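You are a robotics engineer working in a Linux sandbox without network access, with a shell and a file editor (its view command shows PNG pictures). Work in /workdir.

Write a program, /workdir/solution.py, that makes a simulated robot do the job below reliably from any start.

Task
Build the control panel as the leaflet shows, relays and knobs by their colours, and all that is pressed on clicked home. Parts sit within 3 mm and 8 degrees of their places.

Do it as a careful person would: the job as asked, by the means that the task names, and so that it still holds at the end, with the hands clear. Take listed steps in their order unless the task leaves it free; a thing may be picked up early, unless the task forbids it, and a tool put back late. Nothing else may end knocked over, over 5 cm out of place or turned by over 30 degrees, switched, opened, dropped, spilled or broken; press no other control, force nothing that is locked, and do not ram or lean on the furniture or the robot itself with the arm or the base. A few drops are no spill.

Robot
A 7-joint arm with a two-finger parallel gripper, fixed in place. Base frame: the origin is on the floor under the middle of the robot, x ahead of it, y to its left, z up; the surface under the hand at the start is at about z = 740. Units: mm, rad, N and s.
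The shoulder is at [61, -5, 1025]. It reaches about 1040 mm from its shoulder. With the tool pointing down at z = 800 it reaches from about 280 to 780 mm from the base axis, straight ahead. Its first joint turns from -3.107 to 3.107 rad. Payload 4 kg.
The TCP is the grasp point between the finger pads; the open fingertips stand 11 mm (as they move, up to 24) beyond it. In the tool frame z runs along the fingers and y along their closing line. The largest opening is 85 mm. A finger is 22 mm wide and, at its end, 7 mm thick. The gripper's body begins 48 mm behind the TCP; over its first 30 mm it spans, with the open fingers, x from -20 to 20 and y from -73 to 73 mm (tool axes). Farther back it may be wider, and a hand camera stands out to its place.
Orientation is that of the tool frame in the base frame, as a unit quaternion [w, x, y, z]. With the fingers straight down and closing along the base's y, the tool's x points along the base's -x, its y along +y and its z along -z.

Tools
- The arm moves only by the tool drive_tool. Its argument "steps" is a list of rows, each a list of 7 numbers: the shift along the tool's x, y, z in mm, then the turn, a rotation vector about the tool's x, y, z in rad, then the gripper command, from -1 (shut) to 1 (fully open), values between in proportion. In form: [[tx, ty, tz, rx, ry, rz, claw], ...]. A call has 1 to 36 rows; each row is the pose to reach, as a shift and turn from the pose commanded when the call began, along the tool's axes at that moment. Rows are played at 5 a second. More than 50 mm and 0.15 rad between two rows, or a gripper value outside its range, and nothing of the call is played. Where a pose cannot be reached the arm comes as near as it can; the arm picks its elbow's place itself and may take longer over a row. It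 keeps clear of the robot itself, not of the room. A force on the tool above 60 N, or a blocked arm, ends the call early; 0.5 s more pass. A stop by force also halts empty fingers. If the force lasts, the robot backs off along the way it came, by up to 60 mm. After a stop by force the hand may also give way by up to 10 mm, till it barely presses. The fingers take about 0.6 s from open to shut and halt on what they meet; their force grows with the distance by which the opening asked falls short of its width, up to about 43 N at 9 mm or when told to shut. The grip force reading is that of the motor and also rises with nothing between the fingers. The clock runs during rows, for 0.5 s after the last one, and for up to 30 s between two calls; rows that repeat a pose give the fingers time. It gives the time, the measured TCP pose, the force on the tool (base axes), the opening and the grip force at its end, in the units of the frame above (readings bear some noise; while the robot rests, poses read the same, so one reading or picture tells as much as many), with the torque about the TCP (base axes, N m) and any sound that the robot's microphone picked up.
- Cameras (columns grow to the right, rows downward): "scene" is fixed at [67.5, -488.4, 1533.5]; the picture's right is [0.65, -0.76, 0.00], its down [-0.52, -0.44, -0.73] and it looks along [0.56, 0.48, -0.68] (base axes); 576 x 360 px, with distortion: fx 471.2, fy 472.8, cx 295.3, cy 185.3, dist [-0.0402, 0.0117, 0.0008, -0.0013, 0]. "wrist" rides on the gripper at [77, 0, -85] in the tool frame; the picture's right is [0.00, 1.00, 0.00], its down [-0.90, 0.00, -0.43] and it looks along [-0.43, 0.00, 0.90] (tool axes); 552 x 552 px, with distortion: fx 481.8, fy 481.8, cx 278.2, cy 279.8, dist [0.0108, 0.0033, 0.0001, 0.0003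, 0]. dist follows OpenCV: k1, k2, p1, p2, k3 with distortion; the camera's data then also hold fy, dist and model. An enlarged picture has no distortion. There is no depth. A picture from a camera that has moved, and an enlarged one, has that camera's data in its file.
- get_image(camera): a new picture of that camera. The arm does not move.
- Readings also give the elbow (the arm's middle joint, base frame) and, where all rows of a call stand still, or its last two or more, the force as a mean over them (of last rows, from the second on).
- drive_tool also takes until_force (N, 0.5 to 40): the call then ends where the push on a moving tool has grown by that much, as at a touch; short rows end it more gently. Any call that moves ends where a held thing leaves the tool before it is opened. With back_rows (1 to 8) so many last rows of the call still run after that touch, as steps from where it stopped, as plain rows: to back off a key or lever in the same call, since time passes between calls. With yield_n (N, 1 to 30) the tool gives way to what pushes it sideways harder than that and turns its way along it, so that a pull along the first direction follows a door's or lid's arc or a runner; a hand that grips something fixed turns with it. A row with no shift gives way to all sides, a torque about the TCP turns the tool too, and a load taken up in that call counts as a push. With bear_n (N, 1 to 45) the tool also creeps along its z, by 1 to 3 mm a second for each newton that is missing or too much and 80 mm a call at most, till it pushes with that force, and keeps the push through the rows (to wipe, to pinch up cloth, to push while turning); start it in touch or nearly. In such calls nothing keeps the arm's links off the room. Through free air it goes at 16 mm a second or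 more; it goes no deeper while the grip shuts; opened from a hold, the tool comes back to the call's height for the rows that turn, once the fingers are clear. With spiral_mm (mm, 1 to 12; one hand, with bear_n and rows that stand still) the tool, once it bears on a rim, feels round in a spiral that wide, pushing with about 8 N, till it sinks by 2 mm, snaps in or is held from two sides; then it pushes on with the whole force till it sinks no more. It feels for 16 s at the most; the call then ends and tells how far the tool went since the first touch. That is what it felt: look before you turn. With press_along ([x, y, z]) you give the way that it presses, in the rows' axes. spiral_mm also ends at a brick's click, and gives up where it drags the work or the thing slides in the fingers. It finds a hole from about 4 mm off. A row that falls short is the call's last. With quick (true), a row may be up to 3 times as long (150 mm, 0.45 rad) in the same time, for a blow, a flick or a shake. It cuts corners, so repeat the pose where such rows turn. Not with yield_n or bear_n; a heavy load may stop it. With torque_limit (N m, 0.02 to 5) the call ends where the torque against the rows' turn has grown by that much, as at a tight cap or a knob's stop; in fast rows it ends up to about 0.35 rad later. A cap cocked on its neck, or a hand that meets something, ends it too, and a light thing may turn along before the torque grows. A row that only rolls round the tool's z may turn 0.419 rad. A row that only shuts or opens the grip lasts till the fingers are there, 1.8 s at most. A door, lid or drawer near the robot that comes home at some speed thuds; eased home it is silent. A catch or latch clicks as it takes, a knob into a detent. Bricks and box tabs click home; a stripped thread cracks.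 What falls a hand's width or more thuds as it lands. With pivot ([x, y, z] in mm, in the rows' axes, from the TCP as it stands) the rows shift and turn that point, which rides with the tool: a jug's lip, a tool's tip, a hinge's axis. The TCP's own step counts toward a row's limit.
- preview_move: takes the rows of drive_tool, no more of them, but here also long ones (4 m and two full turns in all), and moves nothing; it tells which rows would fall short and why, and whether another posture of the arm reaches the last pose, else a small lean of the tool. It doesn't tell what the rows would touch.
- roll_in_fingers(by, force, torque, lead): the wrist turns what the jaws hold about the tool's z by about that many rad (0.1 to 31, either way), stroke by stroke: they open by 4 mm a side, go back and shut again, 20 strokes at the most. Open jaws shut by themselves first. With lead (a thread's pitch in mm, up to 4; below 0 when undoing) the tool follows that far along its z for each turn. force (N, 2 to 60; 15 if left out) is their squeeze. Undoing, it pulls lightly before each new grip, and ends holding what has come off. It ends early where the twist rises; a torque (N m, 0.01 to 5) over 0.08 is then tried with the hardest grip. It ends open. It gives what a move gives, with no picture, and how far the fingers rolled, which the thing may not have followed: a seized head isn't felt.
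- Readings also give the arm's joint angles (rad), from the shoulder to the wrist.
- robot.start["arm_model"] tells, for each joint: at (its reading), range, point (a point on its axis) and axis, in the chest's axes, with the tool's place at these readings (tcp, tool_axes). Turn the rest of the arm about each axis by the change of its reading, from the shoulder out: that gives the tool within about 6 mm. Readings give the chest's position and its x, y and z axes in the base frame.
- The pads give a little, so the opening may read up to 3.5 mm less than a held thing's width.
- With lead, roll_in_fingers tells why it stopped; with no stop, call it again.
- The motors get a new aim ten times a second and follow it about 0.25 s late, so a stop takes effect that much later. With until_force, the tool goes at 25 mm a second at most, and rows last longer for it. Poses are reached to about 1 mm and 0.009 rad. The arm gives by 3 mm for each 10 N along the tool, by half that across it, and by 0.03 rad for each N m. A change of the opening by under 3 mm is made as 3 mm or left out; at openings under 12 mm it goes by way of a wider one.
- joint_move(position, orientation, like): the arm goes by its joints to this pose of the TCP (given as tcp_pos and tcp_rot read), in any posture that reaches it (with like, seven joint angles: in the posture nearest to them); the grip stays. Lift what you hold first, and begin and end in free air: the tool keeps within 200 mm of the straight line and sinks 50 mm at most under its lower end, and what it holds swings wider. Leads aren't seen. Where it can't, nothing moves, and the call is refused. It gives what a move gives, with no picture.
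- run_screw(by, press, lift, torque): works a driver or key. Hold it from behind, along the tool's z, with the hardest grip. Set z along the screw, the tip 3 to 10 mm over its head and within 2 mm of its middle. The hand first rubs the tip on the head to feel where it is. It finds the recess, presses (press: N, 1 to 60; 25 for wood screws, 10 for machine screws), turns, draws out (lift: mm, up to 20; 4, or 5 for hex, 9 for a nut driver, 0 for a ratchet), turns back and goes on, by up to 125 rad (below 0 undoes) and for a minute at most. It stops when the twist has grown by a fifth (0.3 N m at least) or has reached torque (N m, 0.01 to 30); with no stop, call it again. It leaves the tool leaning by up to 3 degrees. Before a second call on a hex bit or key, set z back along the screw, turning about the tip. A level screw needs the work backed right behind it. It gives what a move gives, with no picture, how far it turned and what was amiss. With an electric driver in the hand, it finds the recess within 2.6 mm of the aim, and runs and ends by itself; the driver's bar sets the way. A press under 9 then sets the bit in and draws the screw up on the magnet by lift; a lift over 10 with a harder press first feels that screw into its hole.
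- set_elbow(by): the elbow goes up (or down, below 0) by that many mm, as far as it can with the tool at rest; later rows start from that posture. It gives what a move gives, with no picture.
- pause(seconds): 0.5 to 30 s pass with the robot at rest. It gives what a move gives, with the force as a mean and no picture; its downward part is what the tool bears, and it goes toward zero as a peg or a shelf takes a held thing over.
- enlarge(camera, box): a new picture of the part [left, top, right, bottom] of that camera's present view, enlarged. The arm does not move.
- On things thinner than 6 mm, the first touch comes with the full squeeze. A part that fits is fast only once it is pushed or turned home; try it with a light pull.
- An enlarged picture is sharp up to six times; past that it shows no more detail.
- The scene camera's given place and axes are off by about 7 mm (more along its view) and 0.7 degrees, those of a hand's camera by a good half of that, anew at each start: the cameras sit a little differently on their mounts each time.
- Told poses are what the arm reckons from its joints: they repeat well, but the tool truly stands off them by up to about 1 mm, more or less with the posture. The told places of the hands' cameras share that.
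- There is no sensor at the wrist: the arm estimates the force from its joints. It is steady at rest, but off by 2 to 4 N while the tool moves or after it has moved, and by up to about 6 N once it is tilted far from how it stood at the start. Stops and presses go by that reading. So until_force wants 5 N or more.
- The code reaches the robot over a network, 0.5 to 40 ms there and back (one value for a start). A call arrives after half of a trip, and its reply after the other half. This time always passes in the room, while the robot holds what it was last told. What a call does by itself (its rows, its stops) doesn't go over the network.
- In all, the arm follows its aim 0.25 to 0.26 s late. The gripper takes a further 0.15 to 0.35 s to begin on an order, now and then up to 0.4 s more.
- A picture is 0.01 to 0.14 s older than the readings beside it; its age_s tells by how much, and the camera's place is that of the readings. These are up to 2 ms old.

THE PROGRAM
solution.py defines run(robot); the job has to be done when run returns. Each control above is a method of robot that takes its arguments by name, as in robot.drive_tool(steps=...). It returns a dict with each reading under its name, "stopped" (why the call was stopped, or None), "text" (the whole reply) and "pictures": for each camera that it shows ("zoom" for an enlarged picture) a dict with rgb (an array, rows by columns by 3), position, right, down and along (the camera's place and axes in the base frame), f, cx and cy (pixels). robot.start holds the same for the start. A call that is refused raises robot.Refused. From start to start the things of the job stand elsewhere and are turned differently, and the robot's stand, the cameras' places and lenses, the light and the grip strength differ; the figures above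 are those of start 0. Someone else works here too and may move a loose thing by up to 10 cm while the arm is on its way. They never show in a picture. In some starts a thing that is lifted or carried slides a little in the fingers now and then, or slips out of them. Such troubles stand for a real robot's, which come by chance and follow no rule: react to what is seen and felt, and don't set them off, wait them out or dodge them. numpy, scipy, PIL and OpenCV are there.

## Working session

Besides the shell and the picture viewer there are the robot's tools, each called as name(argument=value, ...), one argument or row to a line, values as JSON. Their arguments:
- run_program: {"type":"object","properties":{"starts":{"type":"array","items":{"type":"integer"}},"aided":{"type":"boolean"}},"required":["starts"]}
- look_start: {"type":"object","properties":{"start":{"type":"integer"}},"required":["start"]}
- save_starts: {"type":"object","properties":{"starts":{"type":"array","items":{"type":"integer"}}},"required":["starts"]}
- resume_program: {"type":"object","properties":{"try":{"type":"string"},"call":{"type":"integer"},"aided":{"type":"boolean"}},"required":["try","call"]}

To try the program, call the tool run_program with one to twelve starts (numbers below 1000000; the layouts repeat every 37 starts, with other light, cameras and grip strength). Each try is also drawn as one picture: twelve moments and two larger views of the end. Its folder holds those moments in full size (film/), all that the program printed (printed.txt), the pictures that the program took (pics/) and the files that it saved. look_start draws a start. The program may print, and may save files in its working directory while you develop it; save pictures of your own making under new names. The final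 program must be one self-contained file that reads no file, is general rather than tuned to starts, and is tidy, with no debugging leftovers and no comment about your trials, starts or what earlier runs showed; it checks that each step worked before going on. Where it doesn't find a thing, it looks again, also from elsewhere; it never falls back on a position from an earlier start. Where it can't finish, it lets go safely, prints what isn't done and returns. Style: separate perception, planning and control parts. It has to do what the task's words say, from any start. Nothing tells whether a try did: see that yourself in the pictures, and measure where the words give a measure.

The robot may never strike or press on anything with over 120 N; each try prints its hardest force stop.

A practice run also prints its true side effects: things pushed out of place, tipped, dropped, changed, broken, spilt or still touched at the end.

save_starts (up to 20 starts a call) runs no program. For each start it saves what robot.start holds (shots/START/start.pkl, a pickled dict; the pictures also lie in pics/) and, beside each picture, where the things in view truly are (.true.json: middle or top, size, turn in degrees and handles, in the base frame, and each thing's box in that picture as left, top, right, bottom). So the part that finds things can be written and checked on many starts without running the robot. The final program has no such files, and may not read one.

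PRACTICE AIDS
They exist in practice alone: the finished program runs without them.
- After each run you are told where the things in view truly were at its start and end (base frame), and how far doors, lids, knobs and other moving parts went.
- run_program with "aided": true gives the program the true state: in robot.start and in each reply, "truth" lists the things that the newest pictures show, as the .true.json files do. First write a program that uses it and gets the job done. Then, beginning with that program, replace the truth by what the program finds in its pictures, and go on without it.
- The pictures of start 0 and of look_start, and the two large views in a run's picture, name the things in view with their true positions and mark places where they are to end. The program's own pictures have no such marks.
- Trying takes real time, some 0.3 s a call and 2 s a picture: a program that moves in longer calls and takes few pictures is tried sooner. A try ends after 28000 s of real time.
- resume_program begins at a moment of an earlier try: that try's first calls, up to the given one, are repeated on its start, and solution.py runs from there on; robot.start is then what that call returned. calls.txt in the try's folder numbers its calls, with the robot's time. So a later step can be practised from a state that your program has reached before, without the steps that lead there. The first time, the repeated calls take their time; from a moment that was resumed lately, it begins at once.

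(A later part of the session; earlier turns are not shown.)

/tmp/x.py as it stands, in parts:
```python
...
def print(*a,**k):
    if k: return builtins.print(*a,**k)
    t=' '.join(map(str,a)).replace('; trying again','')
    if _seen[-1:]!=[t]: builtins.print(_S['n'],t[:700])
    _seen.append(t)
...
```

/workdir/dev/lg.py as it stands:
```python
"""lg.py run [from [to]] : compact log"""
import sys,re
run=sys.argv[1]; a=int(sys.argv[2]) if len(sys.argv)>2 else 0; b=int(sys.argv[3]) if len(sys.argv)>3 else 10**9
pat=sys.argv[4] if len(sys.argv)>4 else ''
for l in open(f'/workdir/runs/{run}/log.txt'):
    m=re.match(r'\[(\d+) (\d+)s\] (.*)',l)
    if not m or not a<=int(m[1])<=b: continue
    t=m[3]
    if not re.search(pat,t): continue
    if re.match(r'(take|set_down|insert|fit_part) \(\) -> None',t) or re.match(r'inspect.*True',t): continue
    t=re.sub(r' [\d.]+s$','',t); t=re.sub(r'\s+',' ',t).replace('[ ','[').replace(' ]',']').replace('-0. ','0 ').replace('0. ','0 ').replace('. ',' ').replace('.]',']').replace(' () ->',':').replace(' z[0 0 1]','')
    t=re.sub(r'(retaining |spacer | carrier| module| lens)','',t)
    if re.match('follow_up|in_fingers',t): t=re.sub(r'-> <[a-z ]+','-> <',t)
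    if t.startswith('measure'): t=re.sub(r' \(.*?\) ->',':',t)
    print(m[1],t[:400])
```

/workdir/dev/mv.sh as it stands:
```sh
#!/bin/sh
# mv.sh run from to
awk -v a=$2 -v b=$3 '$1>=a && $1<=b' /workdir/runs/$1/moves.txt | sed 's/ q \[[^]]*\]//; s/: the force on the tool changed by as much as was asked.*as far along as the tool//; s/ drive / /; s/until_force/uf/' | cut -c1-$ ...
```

run_program(
  starts=[21,24,7,10],
  aided=true,
)

```text
start 21: the program ran to its end; ended at 1371 s after 794 calls; force stops 0; side effects: none; picture: runs/031_start21/film.png
truly, at the start (base frame, mm): spacer pillar middle [435.0, 21.0, 767.0], turned -92.0 degrees; spacer pillar middle [370.0, 130.0, 767.0], turned -46.0 degrees; spacer pillar middle [683.0, 90.0, 751.0], turned -57.0 degrees; spacer pillar middle [362.0, 339.0, 767.0], turned 117.0 degrees; faceplate middle [593.0, 279.0, 769.0], turned -90.0 degrees; blue relay middle [610.0, -135.0, 759.0], turned -11.0 degrees; orange relay middle [611.0, -219.0, 763.0], turned -90.0 degrees; white relay middle [631.0, -292.0, 759.0], turned 32.0 degrees; yellow relay middle [616.0, -347.0, 759.0], turned 70.0 degrees; fuse carrier middle [675.0, -125.0, 753.0], turned -21.0 degrees; fuse carrier middle [351.0, -273.0, 758.0], turned -19.0 degrees; timer module middle [461.0, -230.0, 762.0], turned -116.0 degrees; retaining cap middle [396.0, 66.0, 757.0], turned 59.0 degrees; retaining cap middle [304.0, 69.0, 749.0], turned 26.0 degrees; retaining cap middle [433.0, 429.0, 749.0], turned -119.0 degrees; retaining cap middle [362.0, 247.0, 757.0], turned -108.0 degrees
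truly, at the end (base frame, mm): spacer pillar middle [435.0, 21.0, 767.0], turned -92.0 degrees; spacer pillar middle [370.0, 130.0, 767.0], turned -46.0 degrees; spacer pillar middle [683.0, 92.0, 751.0], turned -60.0 degrees; spacer pillar middle [362.0, 339.0, 767.0], turned 117.0 degrees; faceplate middle [593.0, 279.0, 769.0], turned -90.0 degrees; orange relay middle [528.0, 73.0, 784.0], turned -90.0 degrees; white relay middle [528.0, -59.0, 784.0], turned -90.0 degrees; yellow relay middle [528.0, 29.0, 784.0], turned 90.0 degrees; fuse carrier middle [574.0, -21.0, 782.0], turned 101.0 degrees; fuse carrier middle [574.0, -57.0, 782.0], turned -68.0 degrees; timer module middle [505.0, 12.0, 812.0], turned -81.0 degrees; retaining cap middle [392.0, 68.0, 757.0], turned 59.0 degrees; retaining cap middle [304.0, 69.0, 749.0], turned 26.0 degrees; retaining cap middle [433.0, 429.0, 749.0], turned -119.0 degrees; retaining cap middle [362.0, 247.0, 757.0], turned -108.0 degrees; teal knob middle [533.0, -193.0, 759.0], turned -62.0 degrees
78 yellow relay: the yellow relay has moved
152 yellow relay: DROP
190 yellow relay: the yellow relay is not home
328 white relay: DROP
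436 fuse carrier: DROP
468 fuse carrier: the fingers have missed the fuse carrier
594 fuse carrier: DROP
719 timer module: DROP
769 timer module: the arm does not get to its place
793 FAILED 793 the timer module could not be fitted
793 spacer pillar: there is no free way
793 FAILED 793 the spacer pillar could not be fitted
793 spacer pillar: there is no free way
793 FAILED 793 the spacer pillar could not be fitted
793 spacer pillar: there is no free way
793 FAILED 793 the spacer pillar could not be fitted
793 spacer pillar: there is no free way
793 FAILED 793 the spacer pillar could not be fitted
793 faceplate: there is no free way
793 FAILED 793 the faceplate could not be fitted
794 cpu 182

start 24: the program ran to its end; ended at 1967 s after 1192 calls; force stops 0; side effects: none; picture: runs/031_start24/film.png
truly, at the start (base frame, mm): spacer pillar middle [414.0, 41.0, 767.0], turned 157.0 degrees; spacer pillar middle [380.0, 417.0, 767.0], turned 24.0 degrees; spacer pillar middle [549.0, 480.0, 747.0], turned 170.0 degrees; spacer pillar middle [374.0, 245.0, 767.0], turned -61.0 degrees; faceplate middle [593.0, 329.0, 769.0], turned -90.0 degrees; blue relay middle [495.0, -90.0, 759.0], turned 31.0 degrees; orange relay middle [611.0, -169.0, 763.0], turned -90.0 degrees; white relay middle [570.0, -234.0, 759.0], turned 26.0 degrees; yellow relay middle [588.0, -304.0, 759.0], turned -102.0 degrees; fuse carrier middle [613.0, -128.0, 758.0], turned 151.0 degrees; fuse carrier middle [413.0, -259.0, 758.0], turned -17.0 degrees; timer module middle [526.0, -183.0, 762.0], turned 90.0 degrees; retaining cap middle [443.0, 107.0, 757.0], turned -31.0 degrees; retaining cap middle [506.0, 293.0, 757.0], turned -165.0 degrees; retaining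 cap middle [306.0, 55.0, 747.0], turned 103.0 degrees; retaining cap middle [446.0, 394.0, 757.0], turned 93.0 degrees
truly, at the end (base frame, mm): spacer pillar middle [580.0, 153.0, 785.0], turned 66.0 degrees; spacer pillar middle [484.0, -38.0, 785.0], turned 58.0 degrees; faceplate middle [532.0, 57.0, 811.0], turned -90.0 degrees; timer module middle [572.0, 99.0, 786.0], turned 90.0 degrees; retaining cap middle [484.0, 153.0, 813.0], turned -16.0 degrees; retaining cap middle [580.0, -39.0, 813.0], turned 49.0 degrees; retaining cap middle [570.0, 21.0, 812.0], turned 7.0 degrees; retaining cap middle [580.0, 153.0, 813.0], turned 84.0 degrees; teal knob middle [362.0, -140.0, 759.0], turned -167.0 degrees; purple knob middle [457.0, -183.0, 759.0], turned -132.0 degrees; white knob middle [476.0, -233.0, 759.0], turned -90.0 degrees; pilot lamp lens middle [318.0, -130.0, 747.0], turned 156.0 degrees; control panel board middle [501.0, 57.0, 750.0], turned -90.0 degrees; panel chassis middle [532.0, 57.0, 783.0], turned -90.0 degrees; blue plug middle [430.0, -539.0, 746.0], turned 90.0 degrees
53 orange relay: DROP
213 blue relay: DROP
341 white relay: DROP
623 spacer pillar: DROP
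710 spacer pillar: the spacer pillar cannot be gripped
750 FAILED 750 the spacer pillar could not be fitted
766 spacer pillar: DROP
844 faceplate: DROP
885 retaining cap: DROP
1191 FAILED 1191 no retaining cap is to be found
1192 cpu 193

start 7: the program ran to its end; ended at 1470 s after 728 calls; force stops 0; side effects: none; picture: runs/031_start7/film.png
truly, at the start (base frame, mm): spacer pillar middle [430.0, 238.0, 767.0], turned -54.0 degrees; spacer pillar middle [359.0, 170.0, 767.0], turned -171.0 degrees; spacer pillar middle [431.0, 310.0, 767.0], turned -72.0 degrees; spacer pillar middle [359.0, 464.0, 767.0], turned -118.0 degrees; faceplate middle [593.0, 379.0, 769.0], turned -90.0 degrees; blue relay middle [599.0, -41.0, 759.0], turned -28.0 degrees; orange relay middle [506.0, -142.0, 759.0], turned -72.0 degrees; white relay middle [645.0, -181.0, 759.0], turned -89.0 degrees; yellow relay middle [534.0, -208.0, 759.0], turned 53.0 degrees; fuse carrier middle [538.0, -306.0, 748.0], turned -119.0 degrees; fuse carrier middle [637.0, -240.0, 758.0], turned -100.0 degrees; timer module middle [402.0, -245.0, 762.0], turned 120.0 degrees; retaining cap middle [401.0, 146.0, 757.0], turned -71.0 degrees; retaining cap middle [635.0, 203.0, 757.0], turned 43.0 degrees; retaining cap middle [325.0, 131.0, 747.0], turned -41.0 degrees; retaining cap middle [364.0, 323.0, 757.0], turned 177.0 degrees
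truly, at the end (base frame, mm): spacer pillar middle [430.0, 238.0, 767.0], turned -54.0 degrees; spacer pillar middle [359.0, 170.0, 767.0], turned -171.0 degrees; spacer pillar middle [431.0, 310.0, 767.0], turned -72.0 degrees; spacer pillar middle [359.0, 464.0, 767.0], turned -118.0 degrees; faceplate middle [593.0, 379.0, 769.0], turned -90.0 degrees; blue relay middle [527.0, 85.0, 784.0], turned 90.0 degrees; orange relay middle [527.0, 173.0, 784.0], turned 90.0 degrees; yellow relay middle [527.0, 129.0, 784.0], turned -90.0 degrees; fuse carrier middle [573.0, 43.0, 782.0], turned 161.0 degrees; fuse carrier middle [573.0, 79.0, 782.0], turned -105.0 degrees; timer module middle [513.0, 65.0, 811.0], turned -24.0 degrees; retaining cap middle [401.0, 146.0, 757.0], turned -71.0 degrees; retaining cap middle [635.0, 203.0, 757.0], turned 43.0 degrees; retaining cap middle [325.0, 131.0, 747.0], turned -41.0 degrees; retaining cap middle [364.0, 323.0, 757.0], turned 177.0 degrees; teal knob middle [467.0, -49.0, 759.0], turned 127.0 degrees
74 orange relay: DROP
109 orange relay: stopped in row 8: the held thing left the tool; the commanded pose is now the measured one
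196 yellow relay: DROP
320 blue relay: DROP
461 fuse carrier: DROP
617 timer module: DROP
727 FAILED 727 no timer module is to be found
728 cpu 363

start 10: the program ran to its end; ended at 2262 s after 1396 calls; force stops 1, the hardest at 60 N; side effects: none; picture: runs/031_start10/film.png
truly, at the start (base frame, mm): spacer pillar middle [435.0, -65.0, 767.0], turned -107.0 degrees; spacer pillar middle [684.0, 254.0, 757.0], turned -76.0 degrees; spacer pillar middle [338.0, 287.0, 767.0], turned -107.0 degrees; spacer pillar middle [371.0, 294.0, 767.0], turned -125.0 degrees; faceplate middle [593.0, 229.0, 769.0], turned -90.0 degrees; blue relay middle [635.0, -191.0, 759.0], turned -33.0 degrees; orange relay middle [604.0, -257.0, 759.0], turned 0.0 degrees; white relay middle [641.0, -328.0, 759.0], turned -44.0 degrees; yellow relay middle [638.0, -369.0, 759.0], turned -124.0 degrees; fuse carrier middle [547.0, -432.0, 758.0], turned -117.0 degrees; fuse carrier middle [546.0, -376.0, 758.0], turned 101.0 degrees; timer module middle [423.0, -373.0, 762.0], turned 120.0 degrees; retaining cap middle [405.0, 14.0, 757.0], turned 3.0 degrees; retaining cap middle [365.0, 176.0, 757.0], turned -114.0 degrees; retaining cap middle [328.0, 114.0, 747.0], turned 126.0 degrees; retaining cap middle [456.0, 368.0, 747.0], turned 26.0 degrees
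truly, at the end (base frame, mm): spacer pillar middle [484.0, 53.0, 785.0], turned 176.0 degrees; spacer pillar middle [484.0, -139.0, 785.0], turned -143.0 degrees; spacer pillar middle [579.0, -138.0, 785.0], turned 117.0 degrees; spacer pillar middle [580.0, 53.0, 785.0], turned -123.0 degrees; faceplate middle [532.0, -43.0, 811.0], turned -90.0 degrees; white relay middle [528.0, -109.0, 784.0], turned 90.0 degrees; timer module middle [572.0, -1.0, 786.0], turned 90.0 degrees; retaining cap middle [527.0, -79.0, 812.0], turned 21.0 degrees; retaining cap middle [580.0, 53.0, 813.0], turned -128.0 degrees; retaining cap middle [484.0, 53.0, 813.0], turned 140.0 degrees; retaining cap middle [580.0, -139.0, 813.0], turned -86.0 degrees; teal knob middle [559.0, -229.0, 759.0], turned 17.0 degrees; purple knob middle [427.0, -281.0, 759.0], turned -44.0 degrees; white knob middle [586.0, -333.0, 759.0], turned -5.0 degrees; pilot lamp lens middle [355.0, 6.0, 758.0], turned 0.0 degrees; blue plug middle [430.0, -639.0, 746.0], turned 90.0 degrees
78 orange relay: DROP
167 yellow relay: DROP
276 blue relay: DROP
402 white relay: DROP
528 fuse carrier: DROP
739 timer module: DROP
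832 spacer pillar: DROP
1126 faceplate: DROP
1167 retaining cap: DROP
1395 FAILED 1395 no retaining cap is to be found
1396 cpu 172
```

```bash
cd /workdir; python dev/lg.py 031_start21 715 794 | cut -c1-200 | awk '!s[substr($0,1,30)]++' | head -50; dev/mv.sh 031_start21 760 794 200
```

```text
715 in_fingers#185 (<timer [423.5 -306.9 768.1] 0.92>) -> <[423.3 -307.1 768.1] 0.97>
718 DROP timer [-16 6.9 101]
719 fit_part () RAISES Trouble('DROP')
724 find_parts#186: (<timer [494.7 39.1 795.1] 0.54>)
724 measure#187: <timer [495.5 34 793.1] z[-0.22 0.98 0] 0.33>
724 inspect (<timer [517.2 13.9 786.1] 0.92>) -> False
740 find_faceplate#188: <faceplate [593.8 279.6 770.7] z[-0.01 0 1] 1.00>
740 find_parts#189: (<purple knob [523.5 -251.5 759.1] 0.94> <cap [362.8 247.7 757.6] z[0 0 -1] 0.96> <cap [393.5 68.9 757.6] z[0 0 -1] 0.96> <pillar [362.4 339.3 767] 0.90> <teal knob [534.4 -192.6 7
744 find_parts#190: (<timer [205.1 -258.2 765.1] z[0.5 -0.87 0] 0.70>)
744 measure#191: None
744 inspect (<timer [273.7 -271.6 752.1] z[0 1 0] 0.69>) -> False
748 find_parts#192: (<timer [209.1 -458 765.1] z[0.81 0.58 -0] 0.49>)
748 measure#193: None
748 inspect (<timer [280.6 -433.3 765.1] z[0.83 0.55 0] 0.48>) -> False
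752 find_parts#194: (<timer [231.8 -199.5 765.1] z[0.9 -0.44 0] 0.52> <timer [275.9 -81.5 758.1] 0.35>)
752 measure#195: <timer [274.8 -73.9 778.1] z[0.06 -0.96 -0.25] 0.34>
752 inspect (<timer [282.2 -133.6 771] z[0.3 0.26 0.92] 0.46>) -> False
793 install (timer) RAISES Trouble('the timer could not be fitted')
793 route#196 FAILS
793 inspect (<pillar [362.4 339.3 767] 0.90>) RAISES Trouble('there is no free way')
793 route#197 FAILS
793 route#198 FAILS
793 route#199 FAILS
793 route#200 FAILS
793 route#201 FAILS
793 route#202 FAILS
793 route#203 FAILS
793 route#204 FAILS
793 route#205 FAILS
793 route#206 FAILS
793 route#207 FAILS
793 install (pillar) RAISES Trouble('the pillar could not be fitted')
793 route#208 FAILS
793 route#209 FAILS
793 route#210 FAILS
793 route#211 FAILS
793 route#212 FAILS
793 route#213 FAILS
793 route#214 FAILS
793 route#215 FAILS
793 route#216 FAILS
793 route#217 FAILS
793 route#218 FAILS
793 route#219 FAILS
793 route#220 FAILS
793 route#221 FAILS
793 route#222 FAILS
793 route#223 FAILS
793 route#224 FAILS
793 route#225 FAILS
761 1333s 12  [551.5, 304.7, 1018.1] F [-0.8, 0.0, -0.7] gap 0.0 
763 1338s 12  [554.3, 85.7, 1018.5] F [-0.8, -1.5, -0.5] gap 0.0 
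765 1341s 15  [523.4, -148.6, 1006.7] F [-2.0, 0.4, 0.1] gap 0.0 
767 1343s 19  [512.3, -234.7, 1125.0] F [-1.6, -0.8, 1.0] gap 0.0 out of reach, approached as far as the arm can: row 8 (row 8: joint 1, 7 at its end (1 is at the shoulder); short by 16.0 mm and 0.087
768 1345s 18  [506.6, -266.7, 1185.6] F [-0.4, -0.1, 0.4] gap 0.0 out of reach, approached as far as the arm can: row 4 (row 4: joint 1, 7 at its end (1 is at the shoulder); short by 10.0 mm and 0.052
769 1346s 17  [505.6, -272.4, 1222.1] F [-0.6, -0.9, 0.8] gap 0.0 out of reach, approached as far as the arm can: row 2 (row 2: joint 1 at its end (1 is at the shoulder); short by 18.0 mm and 0.07 rad
770 1347s 14  [504.6, -273.1, 1220.9] F [-0.3, -0.2, 0.2] gap 0.0 out of reach, approached as far as the arm can: row 2 (row 2: joint 1 at its end (1 is at the shoulder); short by 42.0 mm and 0.052 ra
771 1348s 14  [503.4, -273.2, 1218.9] F [-2.0, -0.2, 0.2] gap 0.0 out of reach, approached as far as the arm can: row 2 (row 2: joint 1 at its end (1 is at the shoulder); short by 41.0 mm and 0.052 ra
772 1349s 14  [502.0, -272.7, 1216.0] F [-0.4, -1.1, 0.5] gap 0.0 out of reach, approached as far as the arm can: row 2 (row 2: joint 1 at its end (1 is at the shoulder); short by 39.0 mm and 0.052 ra
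773 1350s 14  [501.1, -273.3, 1215.2] F [0.1, -0.1, 0.0] gap 0.0 out of reach, approached as far as the arm can: row 2 (row 2: joint 1 at its end (1 is at the shoulder); short by 41.0 mm and 0.052 rad
774 1351s 14  [499.0, -273.0, 1211.4] F [-0.7, 0.4, 0.3] gap 0.0 out of reach, approached as far as the arm can: row 2 (row 2: joint 1 at its end (1 is at the shoulder); short by 39.0 mm and 0.052 rad
775 1352s 14  [496.8, -273.4, 1208.3] F [-1.0, 0.0, 0.0] gap 0.0 out of reach, approached as far as the arm can: row 2 (row 2: joint 1 at its end (1 is at the shoulder); short by 39.0 mm and 0.052 rad
776 1352s 14  [495.9, -273.8, 1207.4] F [-1.0, -0.1, 0.4] gap 0.0 out of reach, approached as far as the arm can: row 2 (row 2: joint 1 at its end (1 is at the shoulder); short by 41.0 mm and 0.052 ra
777 1353s 14  [495.9, -273.9, 1206.3] F [-0.9, -0.2, 0.3] gap 0.0 out of reach, approached as far as the arm can: row 2 (row 2: joint 1 at its end (1 is at the shoulder); short by 41.0 mm and 0.052 ra
778 1354s 14  [495.0, -273.5, 1205.7] F [-1.1, -0.9, -0.4] gap 0.0 out of reach, approached as far as the arm can: row 2 (row 2: joint 1, 7 at its end (1 is at the shoulder); short by 40.0 mm and 0.05
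779 1355s 14  [495.2, -273.5, 1205.1] F [-0.9, -1.1, -0.6] gap 0.0 out of reach, approached as far as the arm can: row 2 (row 2: joint 1, 7 at its end (1 is at the shoulder); short by 41.0 mm and 0.05
780 1356s 14  [494.6, -274.2, 1204.7] F [-1.8, -0.1, -0.4] gap 0.0 out of reach, approached as far as the arm can: row 2 (row 2: joint 1, 7 at its end (1 is at the shoulder); short by 41.0 mm and 0.05
781 1357s 14  [493.9, -273.4, 1203.5] F [-1.1, -1.5, 0.9] gap 0.0 out of reach, approached as far as the arm can: row 2 (row 2: joint 1, 7 at its end (1 is at the shoulder); short by 40.0 mm and 0.052
782 1358s 14  [493.6, -273.6, 1203.0] F [-1.2, -1.4, 1.1] gap 0.0 out of reach, approached as far as the arm can: row 2 (row 2: joint 1, 7 at its end (1 is at the shoulder); short by 40.0 mm and 0.052
783 1359s 14  [493.2, -273.8, 1202.4] F [-1.0, -0.3, 0.2] gap 0.0 out of reach, approached as far as the arm can: row 2 (row 2: joint 1, 7 at its end (1 is at the shoulder); short by 42.0 mm and 0.052
784 1360s 14  [491.9, -273.5, 1202.2] F [-0.3, -1.1, -0.9] gap 0.0 out of reach, approached as far as the arm can: row 2 (row 2: joint 1, 7 at its end (1 is at the shoulder); short by 42.0 mm and 0.05
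785 1361s 14  [491.9, -273.3, 1201.2] F [-0.2, -1.1, -0.6] gap 0.0 out of reach, approached as far as the arm can: row 2 (row 2: joint 1, 7 at its end (1 is at the shoulder); short by 41.0 mm and 0.05
786 1362s 14  [491.2, -274.2, 1200.2] F [-0.8, -0.3, 1.0] gap 0.0 out of reach, approached as far as the arm can: row 2 (row 2: joint 1, 7 at its end (1 is at the shoulder); short by 41.0 mm and 0.052
787 1363s 14  [491.1, -274.2, 1200.2] F [-0.8, -0.3, 0.9] gap 0.0 out of reach, approached as far as the arm can: row 2 (row 2: joint 1, 7 at its end (1 is at the shoulder); short by 40.0 mm and 0.052
788 1364s 14  [490.9, -273.4, 1199.1] F [-0.7, 0.3, 0.8] gap 0.0 out of reach, approached as far as the arm can: row 2 (row 2: joint 1, 7 at its end (1 is at the shoulder); short by 40.0 mm and 0.052 
789 1364s 14  [490.2, -273.7, 1198.2] F [-1.8, -0.3, 0.0] gap 0.0 out of reach, approached as far as the arm can: row 2 (row 2: joint 1, 7 at its end (1 is at the shoulder); short by 40.0 mm and 0.052
790 1366s 14  [490.4, -273.8, 1198.1] F [-1.8, -0.3, 0.0] gap 0.0 out of reach, approached as far as the arm can: row 2 (row 2: joint 1, 7 at its end (1 is at the shoulder); short by 40.0 mm and 0.052
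791 1366s 14  [488.1, -274.1, 1195.1] F [-0.7, -0.4, 0.3] gap 0.0 out of reach, approached as far as the arm can: row 2 (row 2: joint 1, 7 at its end (1 is at the shoulder); short by 38.0 mm and 0.052
792 1367s 14  [485.9, -274.4, 1192.2] F [-1.7, 0.0, 0.1] gap 0.0 out of reach, approached as far as the arm can: row 2 (row 2: joint 1, 7 at its end (1 is at the shoulder); short by 39.0 mm and 0.052 
793 1368s 13  [484.5, -274.4, 1190.0] F [-1.6, -0.4, -0.1] gap 0.0 out of reach, approached as far as the arm can: row 2 (row 2: joint 1, 7 at its end (1 is at the shoulder); short by 44.0 mm and 0.07
794 1371s 3  [484.5, -274.3, 1190.1] F [-1.6, -0.4, -0.1] gap 0.0 
```

```bash
cd /workdir && python dev/lg.py 031_start7 615 730 | cut -c1-200 | head -50; echo; python dev/lg.py 031_start10 1165 1230 | cut -c1-200 | head -24
```

```text
616 DROP timer [-42.4 -48.5 101]
617 fit_part () RAISES Trouble('DROP')
622 find_parts#166: ()
622 measure#167: <timer [502.8 70.1 798.8] z[-0.92 0.35 0.15] 0.43>
622 inspect (<timer [490.7 58.9 786.4] 0.93>) -> False
638 find_faceplate#168: <faceplate [592.2 378.8 770.9] 1.00>
638 find_parts#169: (<pillar [429.2 238 767.2] 0.98> <cap [363.8 322.3 757.8] z[0 0 -1] 0.96> <cap [634.1 203.1 757.8] z[0 0 -1] 0.96> <cap [400.4 146.1 757.8] z[0 0 -1] 0.96> <purple knob [405.7 -156
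642 find_parts#170: ()
642 measure#171: <timer [512.9 64.3 810.3] z[-0.4 -0.92 -0] 0.38>
642 inspect (<timer [512.9 65 810] z[-0.24 -0.57 0.79] 0.58>) -> False
646 find_parts#172: (<timer [282.5 -282 758.3] 0.42> <timer [282.7 -176.6 758.3] 0.38>)
646 measure#173: <timer [282.6 -169.7 767.6] z[0.03 0.81 -0.59] 0.47>
648 find_parts#174: (<timer [235.1 -238.6 765.3] z[0.39 0.92 0] 0.38>)
648 measure#175: <timer [232.5 -237.7 765.3] z[-0.28 -0.96 0] 0.30>
648 inspect (<timer [284.7 -209.2 765.3] z[0 -1 -0] 0.65>) -> False
652 find_parts#176: (<timer [216.6 -112.3 765.3] z[0.9 0.44 -0] 0.54>)
652 measure#177: None
652 inspect (<timer [281.3 -58.4 773.8] z[0.2 0.77 0.6] 0.58>) -> False
656 find_parts#178: (<timer [256.9 21.4 758.3] 0.46>)
656 measure#179: <timer [257.5 18.3 758.3] z[0 0 -1] 0.33>
656 inspect (<timer [279.5 63.8 768.1] z[0.28 -0.46 0.84] 0.51>) -> False
660 find_parts#180: ()
660 measure#181: <timer [278.3 -322 752.3] z[1 0 0] 0.31>
660 inspect (<timer [285 -326.8 765.3] z[-0.02 -1 -0] 0.43>) -> False
664 find_parts#182: (<timer [209.3 -344.7 765.3] z[0.79 0.61 0] 0.53> <timer [253.2 -339 758.3] 0.46> <timer [302.3 -214.3 752.3] z[1 0.01 0] 0.42>)
664 measure#183: <timer [253.2 -339 758.3] 0.46>
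667 find_parts#184: (<timer [209.3 -344.7 765.3] z[0.79 0.61 0] 0.53> <timer [270.1 -220.3 764.9] z[0.02 1 0.06] 0.47>)
667 measure#185: <timer [273.2 -214.5 758.3] 0.46>
669 find_parts#186: (<timer [209.3 -344.7 765.3] z[0.79 0.61 0] 0.53>)
669 measure#187: None
669 inspect (<timer [277 -286.8 765.3] z[0.9 0.43 0] 0.41>) -> False
673 find_parts#188: (<timer [282.3 -278.8 758.3] 0.45> <timer [281.3 -178.2 783.1] z[-0.04 0.7 0.71] 0.50>)
673 measure#189: <timer [282.3 -278.8 758.3] z[0 0 -1] 0.45>
673 inspect (<timer [284.8 -245.1 765.3] z[0 -1 -0] 0.40>) -> False
677 find_parts#190: (<timer [727.8 599.6 765.3] z[1 -0.07 0] 0.40> <timer [762.5 597.2 765.3] z[1 -0.06 0] 0.39> <timer [721.1 640.4 779.9] z[0.84 0.14 0.52] 0.43>)
677 measure#191: <timer [727.9 599.6 765.3] z[-1 0.07 -0] 0.39>
677 inspect (<timer [690.8 596.4 752.3] z[0 1 0] 0.39>) -> False
681 find_parts#192: (<timer [283.3 382.7 765.3] z[0.01 -1 0] 0.41>)
681 measure#193: <timer [277.3 374.9 752.3] z[1 0 -0] 0.29>
681 inspect (<timer [279.7 350.5 770.1] z[0.14 -0.88 0.45] 0.37>) -> False
685 find_parts#194: (<timer [267.3 -238.6 752.3] z[1 0 0] 0.39>)
685 measure#195: <timer [267.3 -238.9 752.3] z[1 0 0] 0.47>
687 find_parts#196: ()
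687 measure#197: <timer [267.2 -153.1 752.3] z[1 0 -0] 0.26>
687 inspect (<timer [274.6 -161.7 765.3] z[0.76 -0.64 -0] 0.36>) -> False
703 find_faceplate#198: <faceplate [592.4 379.1 771.1] 1.00>
703 find_parts#199: (<pillar [358.5 464.2 767.2] 0.95> <cap [324.4 131.3 747.8] z[0 0 -1] 0.97> <cap [400.1 146.4 757.8] z[0 0 -1] 0.97> <cap [363.6 323.1 757.8] 0.96> <cap [633.6 203.3 757.8] z[0 0 -
707 find_parts#200: (<timer [514.1 49.9 810.3] z[0 1 -0] 0.35>)
707 measure#201: <timer [504.8 59.2 793.3] z[0.91 -0.42 0] 0.37>
707 inspect (<timer [512.8 64.7 811.3] z[-0.24 -0.56 0.79] 0.63>) -> False

1166 DROP cap [-9.6 -32.9 97.5]
1167 fit_part () RAISES Trouble('DROP')
1172 find_parts#309: ()
1172 measure#310: None
1172 inspect (<cap [524.1 -76 812.4] 0.96>) -> False
1188 find_parts#311: (<purple knob [428.2 -280.7 758.9] z[0 0 -1] 0.94> <cap [365.4 175.6 757.4] z[0 0 -1] 0.95> <teal knob [559.8 -229 758.9] 0.90> <cap [455.8 367.9 747.4] z[0 0 -1] 0.88> <cap [328.
1192 find_parts#312: (<cap [365.1 176 757.4] 0.99> <cap [328.4 113.9 747.4] 0.82>)
1192 measure#313: <cap [365.1 176 757.4] 0.99>
1192 next_move#314: <move 0/0 w16+12 c2.4 hold[0 0 20] to[579.2 53.1 812.6] up1 fits=True>
1194 follow_up#315 (<cap [365.1 176 757.4] 0.99>) -> <[365.3 176.3 757.4] 0.89>
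1200 in_fingers#316 (<cap [365.7 175.4 757.4] 0.99>) -> <[365.8 175.5 757.4] 0.78>
1203 in_fingers#317 (<cap [579.4 53.2 837.2] 0.99>) -> <[579.4 53.2 837.3] 0.86>
1204 sight_seat ([579.2 53.1 812.6]r[0 0 -14.9]) -> [579.9 53.1 812.6]r[0 0 -14.9]
1219 follow_up#318 (<cap [579.2 53.1 812.6] 0.99>) -> <[580 52.7 812.6] 0.92>
1219 install (cap) -> None
1223 find_parts#319: (<cap [455.9 368.1 747.4] 0.92>)
1223 measure#320: <cap [455.9 368.1 747.4] 0.92>
1223 next_move#321: <move 0/0 w16+12 c2.1 hold[-2 0 20] to[579.7 -138.9 812.6] up1 fits=True>
1225 follow_up#322 (<cap [455.9 368.1 747.4] 0.92>) -> <[456.3 368.2 747.4] 0.95>
```

```bash
cd /workdir && awk '$1>=725 && $1<=770' runs/031_start21/moves.txt | sed -E 's/F \[[^]]*\] gap [0-9.]+//' | cut -c1-130; cat > dev/qs.py <<'EOF'
import sys,re,glob,numpy as np
for d in sorted(sum((glob.glob(f'/workdir/runs/{p}*') for p in sys.argv[1:]),[])):
    try: Q=np.array([[float(x) for x in re.search(r' q \[(.*?)\]',l).group(1).split()] for l in open(d+'/moves.txt') if ' q [' in l])
    except Exception as e: continue
    if len(Q)>20: print(d[-12:],len(Q),'max|q1| %.2f min q2 %.2f max|q3| %.2f max|q5| %.2f max|q7| %.2f'%(abs(Q[3:,0]).max(),Q[3:,1].min(),abs(Q[3:,2]).max(),abs(Q[3:,4]).max(),abs(Q[3:,6]).max()),'n(|q3|>.8)',(abs(Q[3:,2])>.8).sum())
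EOF
python dev/qs.py 022 023 027 031
```

```text
725 1237s drive 14  [391.8, -291.9, 1024.5]  q [-0.04  0.14  0.76  1.87 -0.13  0.84  0.07] 
727 1239s drive 9  [382.7, -85.6, 1024.1]  q [ 0.29 -0.15  0.43  2.12  0.19  0.85 -0.36] 
729 1242s drive 9  [377.9, 116.6, 1024.0]  q [ 0.51 -0.1   0.02  2.09  0.21  0.87 -0.6 ] 
731 1244s drive 9  [382.4, 319.3, 1024.6]  q [ 0.72  0.18 -0.2   1.78  0.25  0.9  -0.65] 
733 1246s drive 9  [567.8, 337.3, 1024.0]  q [ 0.68  0.56 -0.01  1.23  0.23  1.11 -0.76] 
735 1249s drive 9  [572.1, 134.4, 1023.0]  q [ 0.47  0.38  0.13  1.52  0.2   1.01 -0.84] 
737 1251s drive 9  [581.6, -70.6, 1024.8]  q [ 0.2   0.38  0.28  1.53  0.15  1.01 -0.8 ] 
739 1253s drive 9  [582.1, -291.1, 1022.8]  q [-0.3   0.5   0.27  1.34 -0.05  1.01 -0.26] 
741 1274s drive 12  [274.9, -289.3, 891.6]  q [-0.67  0.41  0.43  1.95 -0.28  0.94 -0.31] 
743 1280s drive 30  [291.3, -251.1, 890.0]  q [-0.91  0.33 -0.31  2.08  0.4   0.81  2.26] 
745 1289s drive 16  [290.8, -416.3, 904.6]  q [-0.94  0.49  0.07  1.7   0.11  0.89  1.34] 
747 1292s drive 15  [199.8, -433.2, 881.9]  q [-1.64  0.58  0.02  1.86 -0.79  0.93  1.36] 
749 1304s drive 13  [216.8, -200.4, 876.8]  q [-1.71  0.54 -0.23  2.16 -0.49  1.02  2.21] 
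751 1308s drive 18  [327.3, -120.0, 904.7]  q [-0.62  0.41 -0.49  1.97  0.36  1.14  1.84] 
753 1321s drive 18  [294.8, -341.4, 989.1]  q [-1.72  0.36 -0.31  1.91 -0.71  1.05  2.27] 
755 1324s drive 9  [304.7, -135.0, 993.1]  q [-1.67 -0.04 -0.38  2.34 -0.8   1.07  2.6 ] 
757 1327s drive 16  [362.5, 84.8, 1019.6]  q [-1.17 -0.13 -1.06  2.04 -0.42  1.06  2.69] 
759 1330s drive 10  [370.8, 320.2, 1022.0]  q [-1.55 -0.51 -1.83  1.64 -0.61  1.27  2.59] 
761 1333s drive 12  [551.5, 304.7, 1018.1]  q [-2.13 -0.68 -2.06  1.33 -0.83  1.32  2.46] 
763 1338s drive 12  [554.3, 85.7, 1018.5]  q [-2.72 -0.42 -2.48  1.53 -0.55  1.2   2.77] 
765 1341s drive 15  [523.4, -148.6, 1006.7]  q [-3.06 -0.61 -1.94  1.66 -1.06  1.5   2.96] 
767 1343s drive 19  [512.3, -234.7, 1125.0]  q [-3.07 -0.36 -1.81  1.78 -1.24  1.34  3.06] out of reach, approached as far as the 
768 1345s drive 18  [506.6, -266.7, 1185.6]  q [-3.06 -0.45 -1.54  1.74 -1.44  1.57  3.05] out of reach, approached as far as the 
769 1346s drive 17  [505.6, -272.4, 1222.1]  q [-3.05 -0.44 -1.49  1.67 -1.46  1.61  2.98] out of reach, approached as far as the 
770 1347s drive 14  [504.6, -273.1, 1220.9]  q [-3.06 -0.44 -1.49  1.67 -1.46  1.61  2.98] out of reach, approached as far as the 
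/022_start12 804 max|q1| 1.60 min q2 0.22 max|q3| 0.89 max|q5| 1.11 max|q7| 2.34 n(|q3|>.8) 23
/022_start13 645 max|q1| 1.45 min q2 0.29 max|q3| 1.14 max|q5| 0.98 max|q7| 2.33 n(|q3|>.8) 34
/022_start14 655 max|q1| 1.62 min q2 0.18 max|q3| 1.08 max|q5| 1.95 max|q7| 2.54 n(|q3|>.8) 18
/022_start15 747 max|q1| 1.66 min q2 0.11 max|q3| 1.08 max|q5| 0.95 max|q7| 2.42 n(|q3|>.8) 27
/022_start16 690 max|q1| 1.62 min q2 0.07 max|q3| 1.16 max|q5| 1.40 max|q7| 2.58 n(|q3|>.8) 21
/022_start17 617 max|q1| 1.51 min q2 0.24 max|q3| 1.06 max|q5| 0.98 max|q7| 2.28 n(|q3|>.8) 9
s/022_start3 770 max|q1| 1.33 min q2 0.11 max|q3| 1.10 max|q5| 1.23 max|q7| 2.65 n(|q3|>.8) 12
s/022_start8 683 max|q1| 1.47 min q2 0.24 max|q3| 1.39 max|q5| 1.63 max|q7| 2.65 n(|q3|>.8) 53
/023_start18 620 max|q1| 2.13 min q2 -0.12 max|q3| 1.34 max|q5| 1.06 max|q7| 2.73 n(|q3|>.8) 46
/023_start19 661 max|q1| 1.61 min q2 -0.00 max|q3| 1.22 max|q5| 1.04 max|q7| 2.50 n(|q3|>.8) 21
/023_start20 619 max|q1| 1.49 min q2 -0.15 max|q3| 1.00 max|q5| 1.66 max|q7| 2.54 n(|q3|>.8) 9
/023_start22 666 max|q1| 1.61 min q2 0.28 max|q3| 1.56 max|q5| 1.16 max|q7| 2.52 n(|q3|>.8) 80
/023_start23 649 max|q1| 1.69 min q2 0.05 max|q3| 1.10 max|q5| 0.91 max|q7| 2.46 n(|q3|>.8) 24
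/023_start25 714 max|q1| 1.82 min q2 0.21 max|q3| 1.44 max|q5| 1.00 max|q7| 2.49 n(|q3|>.8) 84
/023_start26 332 max|q1| 1.24 min q2 -0.03 max|q3| 1.00 max|q5| 1.11 max|q7| 2.66 n(|q3|>.8) 9
/027_start21 624 max|q1| 1.88 min q2 -0.13 max|q3| 1.16 max|q5| 1.39 max|q7| 2.61 n(|q3|>.8) 36
/027_start24 537 max|q1| 1.55 min q2 -0.15 max|q3| 1.44 max|q5| 1.73 max|q7| 2.65 n(|q3|>.8) 28
/027_start26 1053 max|q1| 1.72 min q2 -0.11 max|q3| 1.39 max|q5| 1.30 max|q7| 2.81 n(|q3|>.8) 112
/031_start10 1023 max|q1| 1.87 min q2 -0.17 max|q3| 1.26 max|q5| 1.96 max|q7| 2.68 n(|q3|>.8) 125
/031_start21 586 max|q1| 3.07 min q2 -0.68 max|q3| 2.48 max|q5| 1.46 max|q7| 3.07 n(|q3|>.8) 57
/031_start24 869 max|q1| 2.02 min q2 -0.15 max|q3| 1.49 max|q5| 1.34 max|q7| 2.70 n(|q3|>.8) 54
s/031_start7 520 max|q1| 1.75 min q2 -0.18 max|q3| 1.38 max|q5| 0.98 max|q7| 2.70 n(|q3|>.8) 14
```

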